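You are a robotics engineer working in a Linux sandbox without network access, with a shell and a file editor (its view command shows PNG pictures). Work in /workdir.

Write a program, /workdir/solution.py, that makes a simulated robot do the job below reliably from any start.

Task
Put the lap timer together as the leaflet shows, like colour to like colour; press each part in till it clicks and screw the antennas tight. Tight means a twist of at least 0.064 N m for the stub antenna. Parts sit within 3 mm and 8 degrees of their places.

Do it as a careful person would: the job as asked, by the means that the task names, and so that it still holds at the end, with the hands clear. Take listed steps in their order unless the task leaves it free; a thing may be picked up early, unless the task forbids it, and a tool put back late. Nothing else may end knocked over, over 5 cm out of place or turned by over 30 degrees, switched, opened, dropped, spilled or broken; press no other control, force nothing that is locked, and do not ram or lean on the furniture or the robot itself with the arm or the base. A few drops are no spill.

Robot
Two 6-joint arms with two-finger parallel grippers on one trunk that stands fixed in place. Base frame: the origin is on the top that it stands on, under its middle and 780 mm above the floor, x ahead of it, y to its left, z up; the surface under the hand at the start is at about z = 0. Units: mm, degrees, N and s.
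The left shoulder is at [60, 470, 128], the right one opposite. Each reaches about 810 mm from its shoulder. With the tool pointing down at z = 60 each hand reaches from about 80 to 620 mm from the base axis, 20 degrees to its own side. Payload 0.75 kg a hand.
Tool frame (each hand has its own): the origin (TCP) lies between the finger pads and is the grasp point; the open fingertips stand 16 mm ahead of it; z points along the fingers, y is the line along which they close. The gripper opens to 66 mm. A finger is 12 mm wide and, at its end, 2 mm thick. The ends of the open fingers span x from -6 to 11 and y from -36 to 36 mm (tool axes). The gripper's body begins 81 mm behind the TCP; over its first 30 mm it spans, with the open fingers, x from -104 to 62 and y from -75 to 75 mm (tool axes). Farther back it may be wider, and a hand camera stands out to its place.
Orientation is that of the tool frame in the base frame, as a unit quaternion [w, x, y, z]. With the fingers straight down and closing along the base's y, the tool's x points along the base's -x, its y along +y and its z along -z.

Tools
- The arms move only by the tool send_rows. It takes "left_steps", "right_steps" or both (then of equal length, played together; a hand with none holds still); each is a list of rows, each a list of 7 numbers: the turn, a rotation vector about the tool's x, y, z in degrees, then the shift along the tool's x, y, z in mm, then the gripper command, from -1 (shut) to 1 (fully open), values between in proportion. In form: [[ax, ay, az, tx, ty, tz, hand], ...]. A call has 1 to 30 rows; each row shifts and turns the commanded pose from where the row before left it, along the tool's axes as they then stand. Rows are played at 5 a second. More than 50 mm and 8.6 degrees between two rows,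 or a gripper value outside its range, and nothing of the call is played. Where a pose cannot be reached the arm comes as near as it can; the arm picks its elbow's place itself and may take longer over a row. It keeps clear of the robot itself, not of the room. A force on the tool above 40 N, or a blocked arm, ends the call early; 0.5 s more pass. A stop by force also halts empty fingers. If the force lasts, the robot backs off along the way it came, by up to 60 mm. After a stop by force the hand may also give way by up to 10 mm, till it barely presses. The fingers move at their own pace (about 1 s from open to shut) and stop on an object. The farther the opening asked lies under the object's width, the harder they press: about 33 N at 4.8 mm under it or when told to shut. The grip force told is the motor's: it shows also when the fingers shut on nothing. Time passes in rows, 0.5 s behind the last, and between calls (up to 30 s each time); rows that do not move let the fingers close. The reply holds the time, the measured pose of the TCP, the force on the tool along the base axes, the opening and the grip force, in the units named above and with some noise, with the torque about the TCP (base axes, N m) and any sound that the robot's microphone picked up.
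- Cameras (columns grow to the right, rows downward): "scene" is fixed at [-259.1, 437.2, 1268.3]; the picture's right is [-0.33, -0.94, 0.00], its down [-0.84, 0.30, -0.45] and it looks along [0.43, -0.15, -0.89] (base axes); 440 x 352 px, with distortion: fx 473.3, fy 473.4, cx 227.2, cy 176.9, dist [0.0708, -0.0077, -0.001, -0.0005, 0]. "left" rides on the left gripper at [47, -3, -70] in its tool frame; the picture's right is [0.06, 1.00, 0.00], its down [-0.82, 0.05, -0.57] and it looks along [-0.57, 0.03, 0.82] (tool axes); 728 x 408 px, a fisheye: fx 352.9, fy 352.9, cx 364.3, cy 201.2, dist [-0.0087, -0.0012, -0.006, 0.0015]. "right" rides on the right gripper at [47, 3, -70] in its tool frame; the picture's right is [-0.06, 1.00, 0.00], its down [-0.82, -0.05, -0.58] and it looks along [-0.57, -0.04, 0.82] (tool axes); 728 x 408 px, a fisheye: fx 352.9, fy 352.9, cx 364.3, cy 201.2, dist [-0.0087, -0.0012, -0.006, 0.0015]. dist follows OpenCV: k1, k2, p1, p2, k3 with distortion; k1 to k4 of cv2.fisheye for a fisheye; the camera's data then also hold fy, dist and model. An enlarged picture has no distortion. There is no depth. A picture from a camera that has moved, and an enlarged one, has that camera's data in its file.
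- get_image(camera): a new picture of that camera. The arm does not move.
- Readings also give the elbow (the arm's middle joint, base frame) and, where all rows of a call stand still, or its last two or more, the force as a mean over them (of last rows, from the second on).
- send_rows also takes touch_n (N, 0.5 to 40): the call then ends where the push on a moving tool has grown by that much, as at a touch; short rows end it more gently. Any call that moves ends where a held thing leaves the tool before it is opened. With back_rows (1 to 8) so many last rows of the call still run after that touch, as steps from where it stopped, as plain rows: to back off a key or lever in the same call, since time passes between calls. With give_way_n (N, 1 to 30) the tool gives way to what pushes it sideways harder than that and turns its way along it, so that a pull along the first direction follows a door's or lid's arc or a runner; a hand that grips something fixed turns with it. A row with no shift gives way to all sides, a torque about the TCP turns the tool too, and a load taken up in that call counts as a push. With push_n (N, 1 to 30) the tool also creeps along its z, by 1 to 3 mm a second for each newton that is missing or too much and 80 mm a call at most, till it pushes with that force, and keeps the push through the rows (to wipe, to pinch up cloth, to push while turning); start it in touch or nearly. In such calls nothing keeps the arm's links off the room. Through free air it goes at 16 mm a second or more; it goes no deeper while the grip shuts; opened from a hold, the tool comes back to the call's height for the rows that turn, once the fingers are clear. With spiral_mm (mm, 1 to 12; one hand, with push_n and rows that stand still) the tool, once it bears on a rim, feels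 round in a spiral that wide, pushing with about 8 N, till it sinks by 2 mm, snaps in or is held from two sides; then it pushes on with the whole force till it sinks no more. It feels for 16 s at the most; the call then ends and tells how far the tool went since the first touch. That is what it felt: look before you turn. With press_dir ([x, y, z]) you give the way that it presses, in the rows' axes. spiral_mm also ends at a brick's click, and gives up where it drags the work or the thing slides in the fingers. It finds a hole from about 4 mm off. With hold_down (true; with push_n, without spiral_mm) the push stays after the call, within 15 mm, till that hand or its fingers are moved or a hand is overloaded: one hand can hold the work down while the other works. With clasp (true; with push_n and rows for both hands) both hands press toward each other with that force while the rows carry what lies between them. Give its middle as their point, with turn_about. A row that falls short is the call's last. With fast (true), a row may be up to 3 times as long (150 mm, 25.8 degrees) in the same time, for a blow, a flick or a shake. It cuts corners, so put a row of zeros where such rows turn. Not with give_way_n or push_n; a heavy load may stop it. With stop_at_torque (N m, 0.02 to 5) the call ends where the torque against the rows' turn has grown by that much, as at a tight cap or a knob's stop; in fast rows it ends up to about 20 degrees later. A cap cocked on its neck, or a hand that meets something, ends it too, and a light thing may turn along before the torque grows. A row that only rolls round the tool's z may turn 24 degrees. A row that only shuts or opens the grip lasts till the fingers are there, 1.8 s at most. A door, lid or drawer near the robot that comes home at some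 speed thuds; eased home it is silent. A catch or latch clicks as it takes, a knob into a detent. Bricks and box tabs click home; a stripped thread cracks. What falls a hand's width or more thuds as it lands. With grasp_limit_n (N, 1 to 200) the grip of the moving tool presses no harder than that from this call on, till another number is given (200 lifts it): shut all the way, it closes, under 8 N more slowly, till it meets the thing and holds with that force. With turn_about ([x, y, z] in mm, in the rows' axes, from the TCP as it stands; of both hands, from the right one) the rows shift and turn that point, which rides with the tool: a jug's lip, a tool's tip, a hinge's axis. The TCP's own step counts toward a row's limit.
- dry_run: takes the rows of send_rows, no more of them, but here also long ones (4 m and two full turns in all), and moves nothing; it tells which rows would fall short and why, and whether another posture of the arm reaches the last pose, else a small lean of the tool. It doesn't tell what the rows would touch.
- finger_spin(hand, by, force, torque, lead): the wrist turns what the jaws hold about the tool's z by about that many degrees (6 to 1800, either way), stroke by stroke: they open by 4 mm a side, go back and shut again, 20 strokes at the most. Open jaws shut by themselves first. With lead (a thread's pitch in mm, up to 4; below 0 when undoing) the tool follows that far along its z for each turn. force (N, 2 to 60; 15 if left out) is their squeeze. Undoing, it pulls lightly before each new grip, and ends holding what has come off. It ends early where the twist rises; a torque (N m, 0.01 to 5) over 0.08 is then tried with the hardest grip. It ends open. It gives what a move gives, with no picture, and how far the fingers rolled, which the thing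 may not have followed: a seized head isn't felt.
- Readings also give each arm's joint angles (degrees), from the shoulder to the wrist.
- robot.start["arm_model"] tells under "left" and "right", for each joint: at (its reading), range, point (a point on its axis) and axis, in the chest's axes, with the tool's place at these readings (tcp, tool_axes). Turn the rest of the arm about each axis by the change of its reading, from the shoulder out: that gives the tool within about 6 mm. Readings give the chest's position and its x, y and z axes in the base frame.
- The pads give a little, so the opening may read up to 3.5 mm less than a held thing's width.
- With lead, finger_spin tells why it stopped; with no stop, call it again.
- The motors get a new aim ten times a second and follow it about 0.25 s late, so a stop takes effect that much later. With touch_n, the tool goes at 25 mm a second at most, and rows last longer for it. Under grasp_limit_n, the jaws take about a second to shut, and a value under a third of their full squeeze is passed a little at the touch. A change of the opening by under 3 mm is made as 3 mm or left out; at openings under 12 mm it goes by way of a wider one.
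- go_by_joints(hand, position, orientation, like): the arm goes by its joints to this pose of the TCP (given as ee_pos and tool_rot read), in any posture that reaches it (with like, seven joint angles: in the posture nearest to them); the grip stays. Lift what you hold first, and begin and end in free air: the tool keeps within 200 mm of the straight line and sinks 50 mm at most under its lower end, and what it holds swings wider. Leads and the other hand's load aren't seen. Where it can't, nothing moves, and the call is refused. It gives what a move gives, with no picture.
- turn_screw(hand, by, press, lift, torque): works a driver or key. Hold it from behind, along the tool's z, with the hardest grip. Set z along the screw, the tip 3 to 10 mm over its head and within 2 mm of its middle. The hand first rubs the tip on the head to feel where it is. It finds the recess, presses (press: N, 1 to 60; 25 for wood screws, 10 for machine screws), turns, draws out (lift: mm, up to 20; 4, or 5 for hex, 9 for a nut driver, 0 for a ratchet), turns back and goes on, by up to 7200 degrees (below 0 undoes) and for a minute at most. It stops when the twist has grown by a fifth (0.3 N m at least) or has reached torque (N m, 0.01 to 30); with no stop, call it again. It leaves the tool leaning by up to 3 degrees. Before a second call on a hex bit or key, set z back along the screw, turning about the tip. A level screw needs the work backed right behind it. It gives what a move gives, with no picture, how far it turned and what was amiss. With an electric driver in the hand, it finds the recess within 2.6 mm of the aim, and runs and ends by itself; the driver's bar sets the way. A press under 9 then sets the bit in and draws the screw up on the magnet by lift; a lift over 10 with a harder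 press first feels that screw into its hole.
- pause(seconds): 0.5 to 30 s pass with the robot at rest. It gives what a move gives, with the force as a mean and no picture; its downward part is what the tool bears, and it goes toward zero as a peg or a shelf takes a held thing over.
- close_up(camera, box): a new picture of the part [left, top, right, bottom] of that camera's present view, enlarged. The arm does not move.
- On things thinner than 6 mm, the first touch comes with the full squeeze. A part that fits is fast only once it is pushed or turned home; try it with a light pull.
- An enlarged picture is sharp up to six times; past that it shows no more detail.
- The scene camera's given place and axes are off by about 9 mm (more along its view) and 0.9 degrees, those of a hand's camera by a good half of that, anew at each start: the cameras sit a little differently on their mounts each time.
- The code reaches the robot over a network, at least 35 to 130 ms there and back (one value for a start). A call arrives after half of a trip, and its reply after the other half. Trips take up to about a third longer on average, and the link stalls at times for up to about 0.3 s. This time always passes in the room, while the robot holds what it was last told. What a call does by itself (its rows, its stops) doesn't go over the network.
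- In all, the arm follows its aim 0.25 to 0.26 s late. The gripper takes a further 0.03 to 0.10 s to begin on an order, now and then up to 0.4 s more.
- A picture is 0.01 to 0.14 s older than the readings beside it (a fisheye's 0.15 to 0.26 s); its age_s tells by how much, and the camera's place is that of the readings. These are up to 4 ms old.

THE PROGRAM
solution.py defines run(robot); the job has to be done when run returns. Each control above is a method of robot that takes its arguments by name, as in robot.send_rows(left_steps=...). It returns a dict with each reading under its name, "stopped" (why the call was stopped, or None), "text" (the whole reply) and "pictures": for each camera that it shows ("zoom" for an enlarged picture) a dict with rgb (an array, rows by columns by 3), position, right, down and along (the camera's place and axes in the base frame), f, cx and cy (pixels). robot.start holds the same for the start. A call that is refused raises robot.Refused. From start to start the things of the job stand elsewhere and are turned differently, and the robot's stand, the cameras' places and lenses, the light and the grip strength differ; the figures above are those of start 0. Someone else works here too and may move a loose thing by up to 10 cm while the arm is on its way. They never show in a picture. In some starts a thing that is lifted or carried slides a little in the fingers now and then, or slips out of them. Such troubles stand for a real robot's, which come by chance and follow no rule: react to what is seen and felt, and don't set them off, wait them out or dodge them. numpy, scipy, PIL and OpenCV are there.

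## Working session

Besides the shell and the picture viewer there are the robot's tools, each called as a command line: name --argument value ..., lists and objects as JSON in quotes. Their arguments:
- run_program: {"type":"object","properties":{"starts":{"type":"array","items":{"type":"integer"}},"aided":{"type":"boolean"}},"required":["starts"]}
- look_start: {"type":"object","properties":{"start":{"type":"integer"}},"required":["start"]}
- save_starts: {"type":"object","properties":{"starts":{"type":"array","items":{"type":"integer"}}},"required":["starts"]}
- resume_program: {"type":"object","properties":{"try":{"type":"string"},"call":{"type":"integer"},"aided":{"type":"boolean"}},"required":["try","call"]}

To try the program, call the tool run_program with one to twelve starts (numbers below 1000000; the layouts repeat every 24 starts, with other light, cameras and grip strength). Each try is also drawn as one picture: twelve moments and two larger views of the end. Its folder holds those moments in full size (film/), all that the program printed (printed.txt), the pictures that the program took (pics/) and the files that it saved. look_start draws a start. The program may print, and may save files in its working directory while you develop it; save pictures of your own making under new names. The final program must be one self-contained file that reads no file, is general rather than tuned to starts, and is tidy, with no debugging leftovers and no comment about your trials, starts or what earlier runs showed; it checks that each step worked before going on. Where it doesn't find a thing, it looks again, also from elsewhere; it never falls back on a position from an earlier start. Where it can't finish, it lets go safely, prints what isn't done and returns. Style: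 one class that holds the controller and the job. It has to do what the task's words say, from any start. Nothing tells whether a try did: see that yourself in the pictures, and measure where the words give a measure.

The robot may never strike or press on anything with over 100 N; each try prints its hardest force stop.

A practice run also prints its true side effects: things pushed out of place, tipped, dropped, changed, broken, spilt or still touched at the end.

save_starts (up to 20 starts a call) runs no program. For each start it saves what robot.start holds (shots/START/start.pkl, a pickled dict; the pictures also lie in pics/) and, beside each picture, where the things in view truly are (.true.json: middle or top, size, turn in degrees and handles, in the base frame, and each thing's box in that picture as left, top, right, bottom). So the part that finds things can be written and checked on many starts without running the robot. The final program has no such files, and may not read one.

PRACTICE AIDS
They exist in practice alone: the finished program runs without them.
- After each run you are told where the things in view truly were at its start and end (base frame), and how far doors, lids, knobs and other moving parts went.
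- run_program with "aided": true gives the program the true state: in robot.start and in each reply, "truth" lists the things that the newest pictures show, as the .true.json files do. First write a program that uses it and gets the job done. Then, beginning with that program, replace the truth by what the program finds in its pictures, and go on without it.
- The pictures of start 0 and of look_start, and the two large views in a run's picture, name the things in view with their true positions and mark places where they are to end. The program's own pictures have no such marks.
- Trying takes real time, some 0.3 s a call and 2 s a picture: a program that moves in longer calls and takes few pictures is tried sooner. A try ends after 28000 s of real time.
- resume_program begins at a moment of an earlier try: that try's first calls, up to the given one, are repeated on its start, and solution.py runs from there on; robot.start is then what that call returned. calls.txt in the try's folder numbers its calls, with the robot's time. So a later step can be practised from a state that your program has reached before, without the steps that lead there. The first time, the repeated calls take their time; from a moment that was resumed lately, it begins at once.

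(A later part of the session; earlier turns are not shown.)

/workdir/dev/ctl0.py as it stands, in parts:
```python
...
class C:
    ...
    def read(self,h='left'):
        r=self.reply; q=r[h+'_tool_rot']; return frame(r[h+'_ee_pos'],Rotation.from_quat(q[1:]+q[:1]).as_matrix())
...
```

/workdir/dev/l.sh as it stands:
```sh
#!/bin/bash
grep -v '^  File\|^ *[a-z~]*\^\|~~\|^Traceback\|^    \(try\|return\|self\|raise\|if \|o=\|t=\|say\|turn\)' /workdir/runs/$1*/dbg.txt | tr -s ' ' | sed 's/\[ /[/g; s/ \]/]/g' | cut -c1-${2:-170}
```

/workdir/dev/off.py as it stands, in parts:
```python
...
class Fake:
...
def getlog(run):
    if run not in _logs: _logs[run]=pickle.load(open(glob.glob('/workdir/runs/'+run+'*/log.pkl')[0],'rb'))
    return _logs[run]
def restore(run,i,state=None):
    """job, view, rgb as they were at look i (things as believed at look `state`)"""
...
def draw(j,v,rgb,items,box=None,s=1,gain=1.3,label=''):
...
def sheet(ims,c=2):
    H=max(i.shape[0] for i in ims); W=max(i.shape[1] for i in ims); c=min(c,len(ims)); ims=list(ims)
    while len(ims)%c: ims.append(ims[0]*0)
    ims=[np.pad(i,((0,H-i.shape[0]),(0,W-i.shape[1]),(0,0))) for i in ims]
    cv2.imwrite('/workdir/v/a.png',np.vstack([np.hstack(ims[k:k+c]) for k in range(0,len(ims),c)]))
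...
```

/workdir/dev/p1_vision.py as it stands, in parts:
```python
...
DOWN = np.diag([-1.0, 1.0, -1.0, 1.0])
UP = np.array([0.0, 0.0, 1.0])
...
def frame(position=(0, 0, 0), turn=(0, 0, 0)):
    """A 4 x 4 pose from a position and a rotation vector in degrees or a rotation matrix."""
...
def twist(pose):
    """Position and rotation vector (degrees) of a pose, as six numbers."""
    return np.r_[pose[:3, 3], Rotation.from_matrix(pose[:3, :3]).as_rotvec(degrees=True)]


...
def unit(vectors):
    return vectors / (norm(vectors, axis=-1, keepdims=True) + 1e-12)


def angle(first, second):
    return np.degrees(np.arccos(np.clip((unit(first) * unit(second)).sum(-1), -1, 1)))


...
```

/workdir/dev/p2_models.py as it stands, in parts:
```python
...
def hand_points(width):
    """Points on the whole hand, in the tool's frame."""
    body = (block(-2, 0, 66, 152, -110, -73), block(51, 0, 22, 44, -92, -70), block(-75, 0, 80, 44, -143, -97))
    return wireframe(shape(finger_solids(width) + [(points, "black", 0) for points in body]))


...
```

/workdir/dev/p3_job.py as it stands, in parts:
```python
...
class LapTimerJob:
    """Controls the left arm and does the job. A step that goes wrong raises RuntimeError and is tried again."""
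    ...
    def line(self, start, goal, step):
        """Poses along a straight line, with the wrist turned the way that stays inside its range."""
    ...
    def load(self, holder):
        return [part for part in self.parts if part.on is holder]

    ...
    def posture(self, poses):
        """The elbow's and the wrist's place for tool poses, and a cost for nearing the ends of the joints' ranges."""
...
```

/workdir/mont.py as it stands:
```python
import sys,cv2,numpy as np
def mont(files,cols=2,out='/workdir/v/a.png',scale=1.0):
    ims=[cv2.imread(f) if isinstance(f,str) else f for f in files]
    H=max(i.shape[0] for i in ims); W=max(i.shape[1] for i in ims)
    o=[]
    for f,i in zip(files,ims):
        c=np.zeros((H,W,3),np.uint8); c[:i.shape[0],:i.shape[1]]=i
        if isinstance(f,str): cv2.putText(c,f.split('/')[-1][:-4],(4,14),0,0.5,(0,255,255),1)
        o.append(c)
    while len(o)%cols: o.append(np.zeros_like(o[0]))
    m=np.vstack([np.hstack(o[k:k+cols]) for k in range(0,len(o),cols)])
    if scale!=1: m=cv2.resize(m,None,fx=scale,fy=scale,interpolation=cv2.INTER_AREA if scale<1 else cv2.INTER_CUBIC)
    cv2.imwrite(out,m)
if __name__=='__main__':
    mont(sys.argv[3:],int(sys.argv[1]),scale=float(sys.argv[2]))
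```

```bash
cd /workdir/dev; cat > dry.py <<'E'
from off import *
import re,collections
D=[x for s in (1,2,3) for x in pickle.load(open('/workdir/runs/035_start%d/dry.pkl'%s,'rb'))]
def verdict(n,r):
    t=r['text']
    m=re.search(r'row %d: ([^;]*); short by ([\d.]+) mm and ([\d.]+)'%n,t)
    return (m.group(1),float(m.group(2)),float(m.group(3))) if m else ('ok',0,0)
E
python3 - <<'E'
exec(open('/workdir/dev/dry.py').read())
for g,n,r in D[:9]: print(twist(g@DOWN),n,{k:(v if k!='text' else v[:420]) for k,v in r.items()})
E
```

```text
[ 262.2   -7.3  160.     7.     1.8 -164. ] 18 {'stopped': None, 'text': 'every row is in reach', 'every row is in reach': ''}
[146.7  17.3 100.   30.    9.8 152.8] 23 {'stopped': None, 'text': 'every row is in reach', 'every row is in reach': ''}
[310.5  64.7  50.   11.2 -35.1 -67.5] 8 {'stopped': None, 'text': 'every row is in reach', 'every row is in reach': ''}
[107.5 -17.7  50.   44.6 -18.5  18.4] 10 {'stopped': None, 'text': "left hand would fall short: row 6, 7, 8, 9, 10 (row 6: the arm would meet the robot's body; short by 8.0 mm and 2.0 degrees; no clear posture reaches the last pose from here)", 'left hand would fall short': "row 6, 7, 8, 9, 10 (row 6: the arm would meet the robot's body; short by 8.0 mm and 2.0 degrees; no clear posture reaches the last pose from here)"}
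[310.5  64.8  50.    0.6  -0.1 -57.1] 7 {'stopped': None, 'text': 'every row is in reach', 'every row is in reach': ''}
[115.  540.3  20.  -25.2  -1.2   4.9] 19 {'stopped': None, 'text': "left hand would fall short: row 12, 13, 14, 15, 16, 17, 18, 19 (row 12: the arm would meet the robot's body; short by 11.0 mm and 1.0 degrees; no clear posture reaches the last pose from here)", 'left hand would fall short': "row 12, 13, 14, 15, 16, 17, 18, 19 (row 12: the arm would meet the robot's body; short by 11.0 mm and 1.0 degrees; no clear posture reaches the last pose from here)"}
[476.4 363.8  50.  -51.4  59.8 159.9] 20 {'stopped': None, 'text': 'left hand would fall short: row 16, 17, 18, 19, 20 (row 16: joint 6 at its end (1 is at the shoulder); short by 12.0 mm and 8.0 degrees; another posture of the arm reaches the last pose)', 'left hand would fall short': 'row 16, 17, 18, 19, 20 (row 16: joint 6 at its end (1 is at the shoulder); short by 12.0 mm and 8.0 degrees; another posture of the arm reaches the last pose)'}
[337.8 262.6 160.  -42.3   9.5  74.1] 14 {'stopped': None, 'text': 'every row is in reach', 'every row is in reach': ''}
[ 43.2 470.2 100.   15.1 -12.1 -39.9] 30 {'stopped': None, 'text': "left hand would fall short: row 21, 22, 23, 24, 25, 26, 27, 28, 29, 30 (row 21: the arm would meet the robot's body; short by 12.0 mm and 4.0 degrees; no clear posture reaches the last pose from here)", 'left hand would fall short': "row 21, 22, 23, 24, 25, 26, 27, 28, 29, 30 (row 21: the arm would meet the robot's body; short by 12.0 mm and 4.0 degrees; no clear posture reaches the last pose from here)"}
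```

```bash
cd /workdir/dev; cat >> dry.py <<'E'
j=LapTimerJob(Fake(1,[])); S0=frame((300,280,200),(0,0,-30))@DOWN
P=[];L=[]
for g,n,r in D:
    poses=j.line(S0,g,40)
    if len(poses)>31: poses=poses[np.linspace(0,len(poses)-1,31).round().astype(int)]
    if len(poses)-1!=n: continue
    t=r['text']; m=re.search(r'\(row (\d+): ([^;]*); short by ([\d.]+) mm and ([\d.]+)',t)
    if t.startswith('every'): P+=[poses[-1]]; L+=['ok']
    elif m:
        k=int(m.group(1)); P+=[poses[k-1],poses[k]]; L+=['ok',m.group(2)[:30]]
    else: print(t[:100])
P=np.array(P); L=np.array(L); print(collections.Counter(L)); print(j.shoulder,j.links,j.arm['range'])
el,wr,c=j.posture(P)
E
python3 - <<'E'
exec(open('/workdir/dev/dry.py').read())
try:
    import matplotlib; print('mpl')
except Exception as e: print(e)
ims=[]
for lo,hi in ((0,170),(170,230),(230,290),(290,420)):
    im=np.full((500,420,3),255,np.uint8)
    def px(p): return (int(20+(p[0]+60)*0.55),int(490-(p[1]+200)*0.55))
    for x in range(0,700,100): cv2.line(im,px((x,-200)),px((x,700)),(220,220,220))
    for y in range(-200,700,100): cv2.line(im,px((-60,y)),px((700,y)),(220,220,220))
    cv2.circle(im,px((0,0)),4,(0,0,0)); cv2.circle(im,px((60,470)),4,(0,0,0))
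    for w,l in zip(wr,L):
        if lo<=w[2]<hi: cv2.circle(im,px(w),2,(0,160,0) if l=='ok' else (0,0,255) if 'body' in l else (255,0,0) if 'stretch' in l else (0,200,220),-1)
    cv2.putText(im,'wrist z %d-%d'%(lo,hi),(3,14),0,0.5,(0,0,0),1); ims.append(im)
sheet(ims,2)
E
```

```text
Counter({np.str_('ok'): 1841, np.str_("the arm would meet the robot's"): 659, np.str_('joint 6 at its end (1 is at th'): 74, np.str_('the arm is stretched'): 56, np.str_('joint 5 at its end (1 is at th'): 28, np.str_('joint 2 at its end (1 is at th'): 17, np.str_("the arm can't take that pose f"): 8, np.str_('joint 2, 6 at its end (1 is at'): 2, np.str_('joint 2, 3 at its end (1 is at'): 1})
[ 60.1 470.  128. ] [305.9 300.  199.7] [[-175.0, 175.0], [-104.0, 70.0], [0.0, 0.0], [2.0, 178.0], [-175.0, 175.0], [-105.0, 126.0], [-175.0, 175.0]]
No module named 'matplotlib'
```

View /workdir/v/a.png

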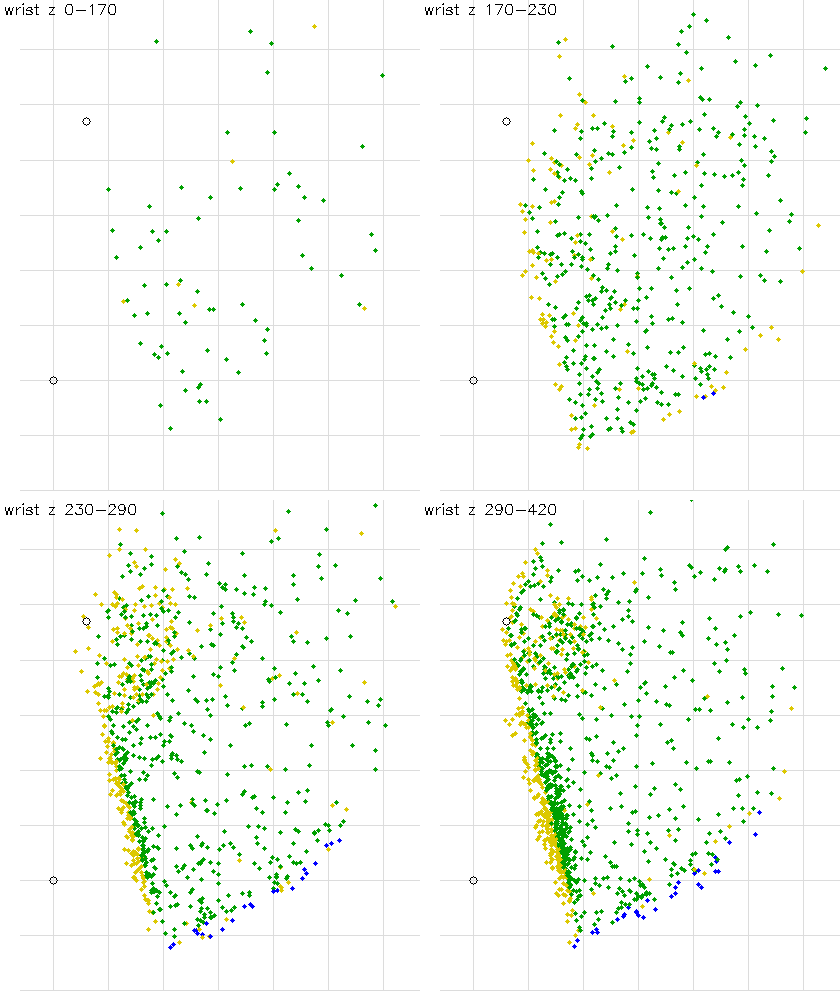

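```bash
cd /workdir/dev; python3 - <<'E'
exec(open('/workdir/dev/dry.py').read())
body=np.array(['body' in l or "robot's" in l for l in L]); ok=L=='ok'
b=np.degrees(np.arctan2(wr[:,1]-470,wr[:,0]-60)); r=norm(wr[:,:2]-(60,470),axis=1)
H=hand_points(66); pts=np.einsum('nij,pj->npi',P[:,:3,:3],H)+P[:,None,:3,3]
dt=norm(pts[...,:2],axis=2).min(1); ds=norm(pts[...,:2]-(60,470),axis=2).min(1); ts=norm(P[:,:2,3]-(60,470),axis=1)
print('bearing')
for lo in range(-90,-60,2):
    m=(b>=lo)&(b<lo+2)&(r>200); print(lo,ok[m].sum(),body[m].sum(),end=' | ')
print('\nhand to trunk axis (bearing>-72)')
for lo in range(0,160,10):
    m=(dt>=lo)&(dt<lo+10)&(b>-73); print(lo,ok[m].sum(),body[m].sum(),end=' | ')
print('\nhand to shoulder axis')
for lo in range(0,200,10):
    m=(ds>=lo)&(ds<lo+10)&(b>-72); print(lo,ok[m].sum(),body[m].sum(),end=' | ')
print('\nwrist to shoulder axis')
for lo in range(0,260,15):
    m=(r>=lo)&(r<lo+15)&(b>-72); print(lo,ok[m].sum(),body[m].sum(),end=' | ')
m=body&(b>-72)&(ds>100)
print('\nothers',m.sum())
for p,w,bb,d,e in list(zip(P[m],wr[m],b[m],dt[m],el[m]))[:25]: print(twist(p@DOWN),w,'%.0f %.0f'%(bb,d),e)
E
```

```text
Counter({np.str_('ok'): 1841, np.str_("the arm would meet the robot's"): 659, np.str_('joint 6 at its end (1 is at th'): 74, np.str_('the arm is stretched'): 56, np.str_('joint 5 at its end (1 is at th'): 28, np.str_('joint 2 at its end (1 is at th'): 17, np.str_("the arm can't take that pose f"): 8, np.str_('joint 2, 6 at its end (1 is at'): 2, np.str_('joint 2, 3 at its end (1 is at'): 1})
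[ 60.1 470.  128. ] [305.9 300.  199.7] [[-175.0, 175.0], [-104.0, 70.0], [0.0, 0.0], [2.0, 178.0], [-175.0, 175.0], [-105.0, 126.0], [-175.0, 175.0]]
bearing
-90 0 0 | -88 0 1 | -86 0 1 | -84 0 10 | -82 0 40 | -80 0 153 | -78 141 155 | -76 205 0 | -74 99 1 | -72 55 0 | -70 63 0 | -68 45 0 | -66 43 0 | -64 48 0 | -62 32 1 | 
hand to trunk axis (bearing>-72)
0 0 0 | 10 0 0 | 20 0 0 | 30 0 0 | 40 0 0 | 50 1 0 | 60 0 0 | 70 4 0 | 80 4 0 | 90 13 0 | 100 7 0 | 110 13 0 | 120 12 0 | 130 15 0 | 140 19 0 | 150 29 0 | 
hand to shoulder axis
0 29 28 | 10 16 25 | 20 27 19 | 30 28 27 | 40 38 36 | 50 43 26 | 60 43 23 | 70 44 17 | 80 32 13 | 90 22 8 | 100 19 2 | 110 25 0 | 120 24 0 | 130 16 0 | 140 24 0 | 150 14 0 | 160 20 0 | 170 24 0 | 180 33 0 | 190 27 0 | 
wrist to shoulder axis
0 1 3 | 15 5 2 | 30 11 6 | 45 7 10 | 60 20 21 | 75 24 14 | 90 27 24 | 105 38 24 | 120 46 26 | 135 46 33 | 150 53 21 | 165 49 23 | 180 30 6 | 195 27 6 | 210 25 2 | 225 35 1 | 240 35 1 | 255 41 0 | 
others 2
[192.9 456.   20.    3.   47.9 -37.6] [326.9 397.6 156.1] -15 416 [173.4 439.3 410.4]
[172.6 381.8  45.7  39.4 -17.6  56.9] [185.8 250.5 195.6] -60 315 [ 91.2 415.8 427.4]
```

```bash
cd /workdir/dev; python3 - <<'E'
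exec(open('/workdir/dev/dry.py').read())
up,fo,ha=j.links; span=norm(wr-j.shoulder,axis=1); sink=angle(el-j.shoulder,UP)*np.sign(((el-j.shoulder)[:,:2]*(wr-j.shoulder)[:,:2]).sum(1))
bend=angle(wr-el,P[:,:3,2]); ax=np.cross(wr-el,P[:,:3,2]); roll=angle(ax,P[:,:3,1])
side=np.cross(UP,unit((wr-j.shoulder)*(1,1,0))); j5=angle(ax,side)
for l in sorted(set(L)):
    m=L==l; print(l,m.sum())
    for n,v in (('span',span),('sink',sink),('bend',bend),('roll',roll),('j5',j5)): print('    ',n,np.percentile(v[m],[0,5,50,95,99,100]))
print(j.arm['axis'],j.arm['at'])
E
```

```text
Counter({np.str_('ok'): 1841, np.str_("the arm would meet the robot's"): 659, np.str_('joint 6 at its end (1 is at th'): 74, np.str_('the arm is stretched'): 56, np.str_('joint 5 at its end (1 is at th'): 28, np.str_('joint 2 at its end (1 is at th'): 17, np.str_("the arm can't take that pose f"): 8, np.str_('joint 2, 6 at its end (1 is at'): 2, np.str_('joint 2, 3 at its end (1 is at'): 1})
[ 60.1 470.  128. ] [305.9 300.  199.7] [[-175.0, 175.0], [-104.0, 70.0], [0.0, 0.0], [2.0, 178.0], [-175.0, 175.0], [-105.0, 126.0], [-175.0, 175.0]]
joint 2 at its end (1 is at th 17
     span [609.2 609.8 616.5 631.4 637.8 639.3]
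     sink [80.1 80.4 82.5 84.5 84.8 84.9]
     bend [ 62.8  76.5 114.4 120.1 121.7 122.1]
     roll [  3.2   8.5 102.9 155.6 166.7 169.5]
     j5 [ 0.4  2.2 12.3 32.9 33.8 34. ]
joint 2, 3 at its end (1 is at 1
     span [619. 619. 619. 619. 619. 619.]
     sink [79.3 79.3 79.3 79.3 79.3 79.3]
     bend [116.8 116.8 116.8 116.8 116.8 116.8]
     roll [65.4 65.4 65.4 65.4 65.4 65.4]
     j5 [47.6 47.6 47.6 47.6 47.6 47.6]
joint 2, 6 at its end (1 is at 2
     span [610.9 610.9 611.6 612.3 612.4 612.4]
     sink [84.5 84.6 86.  87.3 87.4 87.5]
     bend [ 92.5  93.   97.2 101.4 101.8 101.8]
     roll [176.5 176.6 177.8 179.  179.1 179.1]
     j5 [49.6 49.6 49.6 49.7 49.7 49.7]
joint 5 at its end (1 is at th 28
     span [539.2 554.5 605.6 618.7 624.8 626.8]
     sink [47.1 49.6 69.2 81.3 83.2 83.6]
     bend [127.5 128.4 132.1 139.4 141.7 142.4]
     roll [  0.8   7.1  71.  134.4 140.  141.6]
     j5 [ 1.   1.8 12.4 39.3 45.2 46.4]
joint 6 at its end (1 is at th 74
     span [118.8 183.1 333.3 536.8 549.5 554.2]
     sink [-45.6 -41.2  14.9  46.3  56.9  58.4]
     bend [  4.8  12.   60.  102.9 106.  107.4]
     roll [154.7 163.5 175.8 179.8 180.  180. ]
     j5 [  0.1   6.3  32.7  77.1 102.1 110.7]
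ok 1841
     span [120.7 192.3 384.7 591.7 602.9 607.7]
     sink [-66.8 -40.3  18.3  64.   73.   83.2]
     bend [  5.9  30.   72.9 109.6 123.5 127.7]
     roll [  0.1   8.1  76.6 169.8 176.8 179.6]
     j5 [  0.    0.8  14.3  53.2  92.3 136.2]
the arm can't take that pose f 8
     span [ 78.  101.4 179.6 304.3 307.3 308. ]
     sink [-69.4 -68.4 -18.6  16.3  19.   19.7]
     bend [  2.4   3.2  11.4 114.5 125.8 128.6]
     roll [ 34.6  34.6 124.1 172.1 175.2 175.9]
     j5 [ 11.5  14.  103.  129.9 131.1 131.4]
the arm is stretched 56
     span [606.5 607.6 617.  628.4 630.9 632. ]
     sink [67.5 67.9 74.4 80.4 81.  81.3]
     bend [ 62.8  83.7 105.9 122.1 123.4 123.9]
     roll [  7.6  18.1  86.1 155.8 177.6 179. ]
     j5 [ 0.2  0.9  9.9 38.6 43.3 46. ]
the arm would meet the robot's 659
     span [118.6 165.  297.  532.5 582.7 619.9]
     sink [-70.4 -49.7  -0.8  42.1  63.3  82.5]
     bend [ 10.7  42.1  74.8 101.6 110.6 119.8]
     roll [  0.7   7.9  70.2 149.4 170.  177.8]
     j5 [ 0.   0.4 13.2 39.6 48.1 67. ]
[[0.0, 0.0, -1.0], [0.6083, 0.7937, 0.0], [0.0, 0.0, 0.0], [0.6083, 0.7937, 0.0], [-0.7921, 0.607, -0.064], [0.6082, 0.7938, 0.0008], [0.0089, -0.0078, 0.9999]] [37.46, -6.67, 0.0, 93.0, -0.05, 94.35, 37.29]
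```

```bash
cd /workdir; dev/l.sh 034_start34 170 | grep 'seek beeper' | head -4;  dev/l.sh 034_start34 150 | sed -n '/===== beeper/,$p' | head -42; cd dev; python3 - <<'E'
from off import *
log=getlog('034_start34'); k=[i for i,l in enumerate(log) if l['things'][6][2]=='base'][0]
print(k)
ims=[]
for run,ii in (('034_start34',(k+1,k+2,k+3,k+4)),('034_start35',(48,49)),('034_start30',(55,56))):
    for i in ii:
        j,v,rgb=restore(run,i); ims.append(draw(j,v,rgb,[],s=0.42,label=run[-2:]+' p%d'%i))
sheet(ims,4)
E
```

```text
 p4 seek beeper 0.44 [315.3 362.7 20.8 -0.3 89.9 0.3] 2s
 p4 seek beeper 0.95 [153.7 77.1 -1. -0.5 0.4 -0.1] 1s
 p4 seek beeper 0.91 [155.8 81. -0.6 0.2 0.2 -0.] 2s
 p4 seek beeper 0.32 [314.9 281.4 26.8 0.5 90.1 -0.5] 0s
===== beeper #179 p50
 grip cost 19 tool [154.1 78.4 25. -11.7 -8.6 -104.6] open 42 1.2s
 travelled 9s #182 t 246.3 tool [159.7 94.5 107.6 -11.1 -9. -104.5] F [-0.26, -0.4, 2.66] T [0.16, -0.02, -0.05] w 41.7 elb 392.2
 p50 seek beeper 0.89 [158.7 75.6 -1.9 0.2 0.3 0.6] 0s
 grip cost 18 tool [159.1 76.5 24.1 -11. -8.1 -103.9] open 42 1.1s
 travelled 3s #184 t 249.0 tool [160.7 85.7 78.1 -11.4 -8.2 -104.] F [0.07, -1.01, 2.2] T [0.21, 0.0, -0.02] w 41.7 elb 372.1
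 p51 sight 0.96/144 [158.7 75.6 -1.7 -0.1 -0. 0.6]
 p52 sight 0.00/173 None
TROUBLE the beeper is not where it was
===== beeper #188 p53
 travelled 3s #189 t 256.4 tool [211.4 78.2 202.8 -5.6 13.7 -35.] F [-3.28, 6.5, -2.65] T [-0.11, -0.12, 0.03] w 65.7 elb 343.1
 p53 base 0.76 431 [292.3 301.6 -1.1] lean [0.1 -1.6] rise -2.5 
 p53 rack 0.80 520 [292.7 84.5 -6.7] lean [-0. -1.5] rise -2.6 
 p53 seek beeper 0.77 [123.5 135.3 1. -1. -0. -0.3] 0s
 grip cost 19 tool [123.2 136.9 27. -8.7 -10.9 -74.9] open 42 1.0s
 ! call 191 ["left hand out of reach, approached as far as the arm can: row 7 (row 7: the arm would meet the robot's body; short by 19.0 mm and 6.0 de
 travelled 4s #191 t 260.4 tool [130.5 143.4 118.4 -9. -6.6 -69.1] F [1.1, -6.1, 0.2] T [0.14, 0.11, -0.03] w 41.7 elb 445.0
 p54 seek beeper 0.76 [122.2 135.5 -2.3 -2.2 4.8 -0.9] 0s
 grip cost 6 tool [125.2 135.9 23.5 -3.4 4.1 -30.9] open 42 1.1s
 travelled 4s #193 t 264.0 tool [128.1 137.2 82.2 -4.4 3.1 -31.9] F [-1.61, 5.25, -0.42] T [-0.17, -0.08, 0.0] w 41.7 elb 398.9
 p55 sight 0.74/139 [122.4 134.9 -0.4 2.8 2.1 -1.1]
 ! call 195 ["left hand out of reach, approached as far as the arm can: row 3 (row 3: the arm would meet the robot's body; short by 7.0 mm and 1.0 deg
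 p56 sight 0.63/153 [122.4 135.3 -0.6 3.8 1. -1.1]
 ! call 197 ["left hand out of reach, approached as far as the arm can: row 2 (row 2: the arm would meet the robot's body; short by 9.0 mm and 1.0 deg
 ! call 198 ["left hand out of reach, approached as far as the arm can: row 2 (row 2: the arm would meet the robot's body; short by 6.0 mm and 1.0 deg
 ! call 199 ["left hand out of reach, approached as far as the arm can: row 2 (row 2: the arm would meet the robot's body; short by 7.0 mm and 1.0 deg
 ! call 200 ["left hand out of reach, approached as far as the arm can: row 2 (row 2: the arm would meet the robot's body; short by 7.0 mm and 1.0 deg
 ! call 201 ["left hand out of reach, approached as far as the arm can: row 2 (row 2: the arm would meet the robot's body; short by 7.0 mm and 1.0 deg
 ! call 202 ["left hand out of reach, approached as far as the arm can: row 2 (row 2: the arm would meet the robot's body; short by 7.0 mm and 1.0 deg
 ! call 203 ["left hand out of reach, approached as far as the arm can: row 2 (row 2: the arm would meet the robot's body; short by 7.0 mm and 1.0 deg
 p57 sight 0.66/154 [122.7 135.3 -0.6 4.7 -0. -1.2]
 ! call 205 ["left hand out of reach, approached as far as the arm can: row 2 (row 2: the arm would meet the robot's body; short by 7.0 mm and 1.0 deg
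 ! call 206 ["left hand out of reach, approached as far as the arm can: row 2 (row 2: the arm would meet the robot's body; short by 7.0 mm and 1.0 deg
 ! call 207 ["left hand out of reach, approached as far as the arm can: row 2 (row 2: the arm would meet the robot's body; short by 7.0 mm and 1.0 deg
 ! call 208 ["left hand out of reach, approached as far as the arm can: row 2 (row 2: the arm would meet the robot's body; short by 7.0 mm and 1.0 deg
 ! call 209 ["left hand out of reach, approached as far as the arm can: row 2 (row 2: the arm would meet the robot's body; short by 7.0 mm and 1.0 deg
 ! call 210 ["left hand out of reach, approached as far as the arm can: row 2 (row 2: the arm would meet the robot's body; short by 7.0 mm and 1.0 deg
 p58 sight 0.69/154 [123. 135.5 -0.6 5.6 -0.8 -1.2]
 ! call 212 ["left hand out of reach, approached as far as the arm can: row 2 (row 2: the arm would meet the robot's body; short by 7.0 mm and 1.0 deg
 ! call 213 ["left hand out of reach, approached as far as the arm can: row 2 (row 2: the arm would meet the robot's body; short by 7.0 mm and 1.0 deg
 ! call 214 ["left hand out of reach, approached as far as the arm can: row 2 (row 2: the arm would meet the robot's body; short by 7.0 mm and 1.0 deg
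 ! call 215 ["left hand out of reach, approached as far as the arm can: row 2 (row 2: the arm would meet the robot's body; short by 6.0 mm and 1.0 deg
49
```

View /workdir/v/a.png

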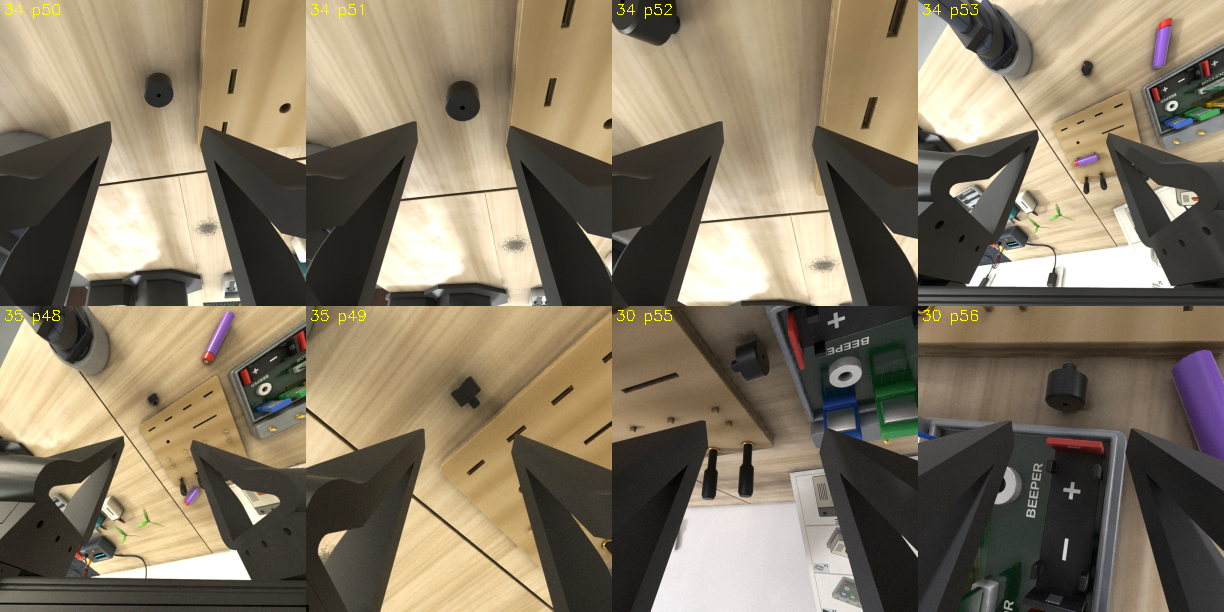

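```bash
cd /workdir/dev && ls && wc -l p1_vision.py p2_models.py p3_job.py dbg.py && cat p1_vision.py
```

```text
ana1.py
arm.py
axis.pkl
b.sh
base_cal.pkl
base_cal2.pkl
brief.sh
cal.py
cal_base.py
cal_base2.py
cal_f3.py
cal_f4.py
cal_fing.py
cal_fing2.py
cal_misc.py
cal_rack.py
ctl0.py
dbg.py
dbg0.py
dry.py
e1.py
e2.py
e3.py
e4.py
ed.py
job0.py
l.sh
lib.py
models.py
off.py
old
ortho.py
p1_vision.py
p2_models.py
p3_job.py
p3_v1.py
rack_cal.pkl
show.py
t.py
t10.py
t11.py
t12.py
t13.py
t2.py
t3.py
t4.py
t5.py
t6.py
t7.py
t8.py
t9.py
vis.py
x1.py
x2.py
x3.py
x4.py
x5.py
x_head.py
  325 p1_vision.py
  149 p2_models.py
  726 p3_job.py
   97 dbg.py
 1297 total
"""Puts the lap timer together with the left arm, guided by its hand camera.

Every thing is described by a few convex solids. Their outlines are fitted to the edges in the hand camera's
pictures, which gives the fingers, the part and its place in one and the same picture, whatever the arm's own errors.
"""
from functools import lru_cache
from itertools import product
from types import SimpleNamespace

import cv2
import numpy as np
from numpy.linalg import inv, norm
from scipy.spatial import ConvexHull
from scipy.spatial.transform import Rotation

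COLOURS = dict(red=(165, 40, 38), yellow=(195, 155, 35), green=(50, 130, 60), blue=(42, 72, 150),
               white=(190, 185, 180), grey=(105, 105, 106), board=(36, 48, 38), black=(30, 28, 27),
               hole=(22, 20, 18), gold=(165, 125, 50), wood=(140, 116, 88), rack=(122, 94, 58),
               silver=(165, 152, 138), pcb=(36, 92, 54), purple=(112, 55, 150), orange=(175, 72, 28),
               cream=(160, 152, 142), brass=(85, 62, 25))
OPPONENT = np.array([[0.35, 0.35, 0.35], [0.71, -0.71, 0.0], [0.41, 0.41, -0.82]], np.float32)
NEAR, WIDE = [174, 0, 554, 380], [64, 0, 664, 408]
DOWN = np.diag([-1.0, 1.0, -1.0, 1.0])
UP = np.array([0.0, 0.0, 1.0])


# Geometry

def frame(position=(0, 0, 0), turn=(0, 0, 0)):
    """A 4 x 4 pose from a position and a rotation vector in degrees or a rotation matrix."""
    pose = np.eye(4)
    turn = np.asarray(turn, float)
    pose[:3, :3] = turn if turn.ndim == 2 else Rotation.from_rotvec(turn, degrees=True).as_matrix()
    pose[:3, 3] = position
    return pose


def twist(pose):
    """Position and rotation vector (degrees) of a pose, as six numbers."""
    return np.r_[pose[:3, 3], Rotation.from_matrix(pose[:3, :3]).as_rotvec(degrees=True)]


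def apply(pose, points):
    return np.asarray(points, float) @ pose[:3, :3].T + pose[:3, 3]


def unit(vectors):
    return vectors / (norm(vectors, axis=-1, keepdims=True) + 1e-12)


def angle(first, second):
    return np.degrees(np.arccos(np.clip((unit(first) * unit(second)).sum(-1), -1, 1)))


def wrap(degrees):
    return (degrees + 180) % 360 - 180


def spin(degrees):
    return frame(turn=(0, 0, degrees))


def lifted(pose, height):
    return frame((0, 0, height)) @ pose


def backed(pose, distance):
    return pose @ frame((0, 0, -distance))


def gap(goal, pose):
    """The shift and the turn, in base axes, from one pose to another."""
    return np.r_[goal[:3, 3] - pose[:3, 3], twist(goal @ inv(pose))[3:]]


def shifted(pose, change):
    """A pose after a shift and a turn about its own origin, both in base axes."""
    return frame(pose[:3, 3] + change[:3], (frame(turn=change[3:]) @ pose)[:3, :3])


def plumb(axis):
    """The shortest turn, as a rotation vector in degrees, from straight up to an axis."""
    return unit(np.cross(UP, axis)) * angle(UP, axis)


def heading(pose):
    """The turn about the vertical that is left when a pose's z is set upright."""
    return twist(frame(turn=-plumb(pose[:3, 2])) @ pose)[5]


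def leeway(pose, pivot, deviations):
    """Covariance, in a pose's own axes, of shifts along and turns about the axes of a pivot pose."""
    pivot = inv(pose) @ pivot
    axes = pivot[:3, :3]
    lever = np.block([[axes, np.radians(np.cross(pivot[:3, 3], axes.T)).T], [np.zeros((3, 3)), axes]]) * deviations
    return lever @ lever.T


def block(x, y, size_x, size_y, bottom, top, corner=0.0, bevel=0.0):
    """Corner points of an upright box with rounded corners and a bevelled top."""
    angles = np.radians([0, 30, 60, 90] if corner > 2 else [0, 90] if corner else [45])
    levels = [(bottom, 0), (top - bevel, 0), (top, bevel)] if bevel else [(bottom, 0), (top, 0)]
    return np.array([(x + i * (size_x / 2 - corner - inset + corner * np.cos(a)),
                      y + j * (size_y / 2 - corner - inset + corner * np.sin(a)), z)
                     for z, inset in levels for i in (-1, 1) for j in (-1, 1) for a in angles])


def lathe(x, y, profile, sides=24):
    """Points of an upright round body, from (radius, height) pairs."""
    angles = np.arange(sides) * 2 * np.pi / sides
    return np.array([(x + r * np.cos(a), y + r * np.sin(a), z) for r, z in profile for a in angles])


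def moved(solids, pose):
    return [(apply(pose, points), colour, weight) for points, colour, weight in solids]


def shape(solids):
    """Edges and planes of convex solids, each given as (points, colour, weight of its outline in a fit)."""
    ends, normals, owner, planes, first, count = [], [], [], [], [], 0
    for index, (points, _, _) in enumerate(solids):
        hull = ConvexHull(points)
        faces = hull.equations
        for face, (corners, neighbours) in enumerate(zip(hull.simplices, hull.neighbors)):
            for k, other in enumerate(neighbours):
                if other > face and faces[face, :3] @ faces[other, :3] < 0.9999:
                    ends.append((count + corners[k - 1], count + corners[k - 2]))
                    normals.append((faces[face, :3], faces[other, :3]))
                    owner.append(index)
        first.append(len(planes))
        planes.extend(np.unique(faces.round(5), axis=0))
        count += len(points)
    return SimpleNamespace(solids=solids, points=np.vstack([s[0] for s in solids]), ends=np.array(ends),
                           normals=np.array(normals), owner=np.array(owner), planes=np.array(planes, np.float32),
                           first=np.array(first), colours=np.array([COLOURS[s[1]] for s in solids], float),
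                           weights=np.array([s[2] for s in solids], float))


def wireframe(model, pitch=9.0):
    """Points along a model's edges, about a pitch apart."""
    points = np.vstack([np.linspace(a, b, 2 + int(norm(b - a) / pitch)) for a, b in model.points[model.ends]])
    return points[np.unique((points / 4).round(), axis=0, return_index=True)[1]]


def cast(model, pose, rays):
    """Distance to the first solid along each camera ray, and which solid that is."""
    back = inv(pose)
    slope = (rays @ back[:3, :3].T).astype(np.float32) @ model.planes[:, :3].T
    slope[np.abs(slope) < 1e-9] = 1e-9
    depth = -(model.planes[:, :3] @ back[:3, 3] + model.planes[:, 3]).astype(np.float32) / slope
    enter = np.maximum.reduceat(np.where(slope < 0, depth, -1e9), model.first, axis=1)
    leave = np.minimum.reduceat(np.where(slope > 0, depth, 1e9), model.first, axis=1)
    enter = np.where((enter < leave) & (enter > 0), enter, np.inf)
    return enter.min(1), enter.argmin(1)


# Pictures

def camera_pose(picture):
    axes = Rotation.from_matrix(np.array([picture[k] for k in ("right", "down", "along")]).T).as_matrix()
    return frame(picture["position"], axes)


def white_balance(rgb):
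    """The gain for each colour channel that gives the desk, the warmer of the bright areas, its usual colour."""
    pixels = rgb.reshape(-1, 3).astype(float)
    pixels = pixels[pixels.sum(1) > 0.7 * np.percentile(pixels.sum(1), 70)]
    warmth = np.clip((pixels[:, 0] - pixels[:, 2]) / pixels.sum(1) * 700 + 50, 0, 255).astype(np.uint8)
    return COLOURS["wood"] / np.median(pixels[warmth > cv2.threshold(warmth, 0, 1, cv2.THRESH_OTSU)[0]], axis=0)


def make_view(picture, gain):
    """An undistorted picture, ready for fitting."""
    rgb = cv2.GaussianBlur((picture["rgb"] * gain).astype(np.float32), (0, 0), 0.8)
    return SimpleNamespace(tones=rgb @ OPPONENT.T, hsv=cv2.cvtColor(rgb, cv2.COLOR_RGB2HSV), f=picture["f"],
                           centre=np.array([picture["cx"], picture["cy"]]), size=np.array(rgb.shape[1::-1]))


def project(view, points):
    return points[..., :2] / np.maximum(points[..., 2:], 1.0) * view.f + view.centre


def rays_of(view, pixels):
    flat = (np.asarray(pixels, float) - view.centre) / view.f
    return unit(np.concatenate([flat, np.ones_like(flat[..., :1])], -1))


def sample(image, pixels, border=cv2.BORDER_REPLICATE):
    pixels = pixels.astype(np.float32)
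    return cv2.remap(image, pixels[..., 0], pixels[..., 1], cv2.INTER_LINEAR, borderMode=border)


def blobs(view, colour):
    """Middles and areas, in pixels, of the patches of a colour."""
    hue, saturation, value = cv2.split(view.hsv)
    if colour == "black":
        mask = value < 52
    else:
        wanted = cv2.cvtColor(np.float32([[COLOURS[colour]]]), cv2.COLOR_RGB2HSV)[0, 0, 0]
        width, least = (11, 0.58) if wanted < 70 else (26, 0.3)
        mask = (np.abs(wrap(hue - wanted)) < width) & (saturation > least) & (value > 55)
    mask = cv2.morphologyEx(mask.astype(np.uint8), cv2.MORPH_OPEN if colour == "black" else cv2.MORPH_CLOSE, np.ones((5, 5)))
    _, _, stats, middles = cv2.connectedComponentsWithStats(mask)
    return middles[1:], stats[1:, cv2.CC_STAT_AREA]


def paleness(view):
    """A picture that is 1 on paper and paint, -1 on wood and 0 on anything dark."""
    _, saturation, value = cv2.split(view.hsv)
    return np.clip((0.27 - saturation) * 15, -1, 1) * (value > 60)


def outline(view, model, pose, others, count=500):
    """Visible points of a model's outlines, with their direction and the change of colour across them."""
    eye = inv(pose)[:3, 3]
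    a, b = model.points[model.ends[:, 0]], model.points[model.ends[:, 1]]
    facing = np.einsum("eki,ei->ek", model.normals, eye - a) > 0
    pa, pb = apply(pose, a), apply(pose, b)
    ua, ub = project(view, pa), project(view, pb)
    keep = (facing[:, 0] != facing[:, 1]) & (model.weights[model.owner] > 0) & (pa[:, 2] > 15) & (pb[:, 2] > 15)
    keep &= (np.maximum(ua, ub) > 0).all(1) & (np.minimum(ua, ub) < view.size).all(1)
    length = np.where(keep, np.minimum(norm(ub - ua, axis=1), 800), 0)
    total = np.cumsum(length)
    marks = np.arange(1.0, total[-1], max(2.0, total[-1] / (2 * count)))
    edge = np.searchsorted(total, marks)
    part = ((total[edge] - marks) / length[edge])[:, None]
    points = a[edge] * (1 - part) + b[edge] * part
    pixels = project(view, apply(pose, points))
    out = unit(ub - ua)[edge] @ np.array([[0, 1], [-1, 0]])
    towards = project(view, apply(pose, points + 0.1 * model.normals[edge].sum(1))) - pixels
    out *= np.sign((out * towards).sum(1))[:, None]
    inside = ((pixels > 3) & (pixels < view.size - 4)).all(1)
    edge, points, pixels, out = (v[inside] for v in (edge, points, pixels, out))
    rays = rays_of(view, np.vstack([pixels - 1.2 * out, pixels + 2.0 * out]))
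    depth, solid = cast(model, pose, rays)
    colour = np.where(np.isfinite(depth)[:, None], model.colours[solid], COLOURS["wood"])
    own = np.where(np.isfinite(depth), solid, -1)
    for other, other_pose in others:
        other_depth, other_solid = cast(other, other_pose, rays)
        nearer = other_depth < depth
        depth[nearer], colour[nearer], own[nearer] = other_depth[nearer], other.colours[other_solid[nearer]], -1
    n, solid = len(edge), model.owner[edge]
    step = (colour[n:] - colour[:n]) @ OPPONENT.T
    seen = (own[:n] == solid) & (norm(step, axis=1) > 18) & (depth[n:] > norm(points - eye, axis=1) - 2.5)
    return SimpleNamespace(points=points[seen], out=out[seen], step=step[seen], solid=solid[seen], edge=edge[seen],
                           weight=model.weights[solid[seen]], light=(colour[n:] + colour[:n])[seen] @ OPPONENT[0] / 2)


def response(change, step):
    """How well changes of colour agree with the expected steps: about 1 for a full match."""
    size = norm(step, axis=1)[:, None]
    along = np.einsum("nki,ni->nk", change, step) / size
    aside = np.sqrt(np.maximum((change ** 2).sum(2) - along ** 2, 0))
    return (along - 0.5 * aside) / (0.45 * size)


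def match(view, marks, pixels, span):
    """For each outline point, the offset to the best edge within span pixels, and its strength."""
    offsets = np.arange(-span - 3, span + 4)
    profile = sample(view.tones, pixels[:, None] + offsets[:, None] * marks.out[:, None])
    shade = np.clip(marks.light / (profile[..., 0].mean(1) + 1), 1, 2)
    strength = shade[:, None] * response(profile[:, 4:] - profile[:, :-4], marks.step)
    left, mid, right = strength[:, :-2], strength[:, 1:-1], strength[:, 2:]
    peaks = np.where((mid >= left) & (mid > right), np.clip(mid, 0, 1.5), 0)
    best = (np.sqrt(peaks) * np.exp(-0.5 * (offsets[3:-3] / span) ** 2)).argmax(1)
    rows = np.arange(len(best))
    left, mid, right, peak = (v[rows, best] for v in (left, mid, right, peaks))
    fine = np.clip(0.5 * (left - right) / np.minimum(left - 2 * mid + right, -1e-6), -0.5, 0.5)
    return offsets[3:-3][best] + fine, np.clip((peak - 0.15) / 0.35, 0, 1)


def best_shift(view, marks, pixels, span):
    """The shift in the picture that lays an outline best on the picture's edges."""
    stride = max(1, len(pixels) // 200)
    pixels, out, step = pixels[::stride], marks.out[::stride], marks.step[::stride]
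    pitch = max(2.0, span / 20)
    line = np.arange(-span, span + 1, pitch)
    shifts = np.stack(np.meshgrid(line, line), -1).reshape(-1, 2)
    soft = cv2.GaussianBlur(view.tones, (0, 0), 0.5 * pitch)
    spots = pixels[:, None] + shifts
    change = sample(soft, spots + pitch * out[:, None]) - sample(soft, spots - pitch * out[:, None])
    score = marks.weight[::stride] @ np.clip(response(change, step), 0, 1)
    return shifts[(score * (1 - 0.1 * (shifts ** 2).sum(1) / span ** 2)).argmax()]


def slopes(view, pose, points):
    """Pixel motion of model points for a shift (mm) and a turn (degrees) in the model's own axes."""
    seen = apply(pose, points)
    lens = np.zeros((len(points), 2, 3))
    lens[:, 0, 0] = lens[:, 1, 1] = view.f / seen[:, 2]
    lens[:, :, 2] = -view.f * seen[:, :2] / seen[:, 2:] ** 2
    lens = lens @ pose[:3, :3]
    return np.concatenate([lens, np.radians(np.cross(points[:, None], lens))], 2)


def fit(view, model, guess, spread, others=(), search=0, spans=(12, 8, 5, 3, 3, 3)):
    """Fit a model's pose in the camera to the picture's edges.

    spread is the covariance of the guess in the model's own axes, others are (model, pose) pairs that hide it or
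    lie behind it, and search is how many pixels the guess may be off. The score is the matched share of the outline.
    """
    prior, pose = inv(spread), guess
    for turn, span in enumerate(((search,) if search else ()) + tuple(spans)):
        if turn < 3 or turn == len(spans) - 2:
            marks = outline(view, model, pose, others)
        if len(marks.points) < 15:
            return SimpleNamespace(pose=guess, score=0.0, count=0)
        pixels = project(view, apply(pose, marks.points))
        if search and turn == 0:
            offset = marks.out @ best_shift(view, marks, pixels, span)
            strength, span = np.ones(len(offset)), 1e3
        else:
            offset, strength = match(view, marks, pixels, span)
        goal = (pixels * marks.out).sum(1) + offset
        for _ in range(3):
            miss = goal - (project(view, apply(pose, marks.points)) * marks.out).sum(1)
            rows = np.einsum("ni,nij->nj", marks.out, slopes(view, pose, marks.points))
            noise = 1.5 + 0.5 * min(span, 12)
            weight = marks.weight * strength / (1 + (miss / (0.3 * span)) ** 2) / noise ** 2
            change = np.linalg.solve(rows.T @ (rows * weight[:, None]) + prior,
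                                     rows.T @ (weight * miss) - prior @ twist(inv(guess) @ pose))
            pose = pose @ frame(change[:3], change[3:])
    close = np.abs(miss) < 1 + 0.2 * view.f / apply(pose, marks.points)[:, 2]
    score = np.average(strength * close, weights=marks.weight)
    return SimpleNamespace(pose=pose, score=score, count=len(miss))
```

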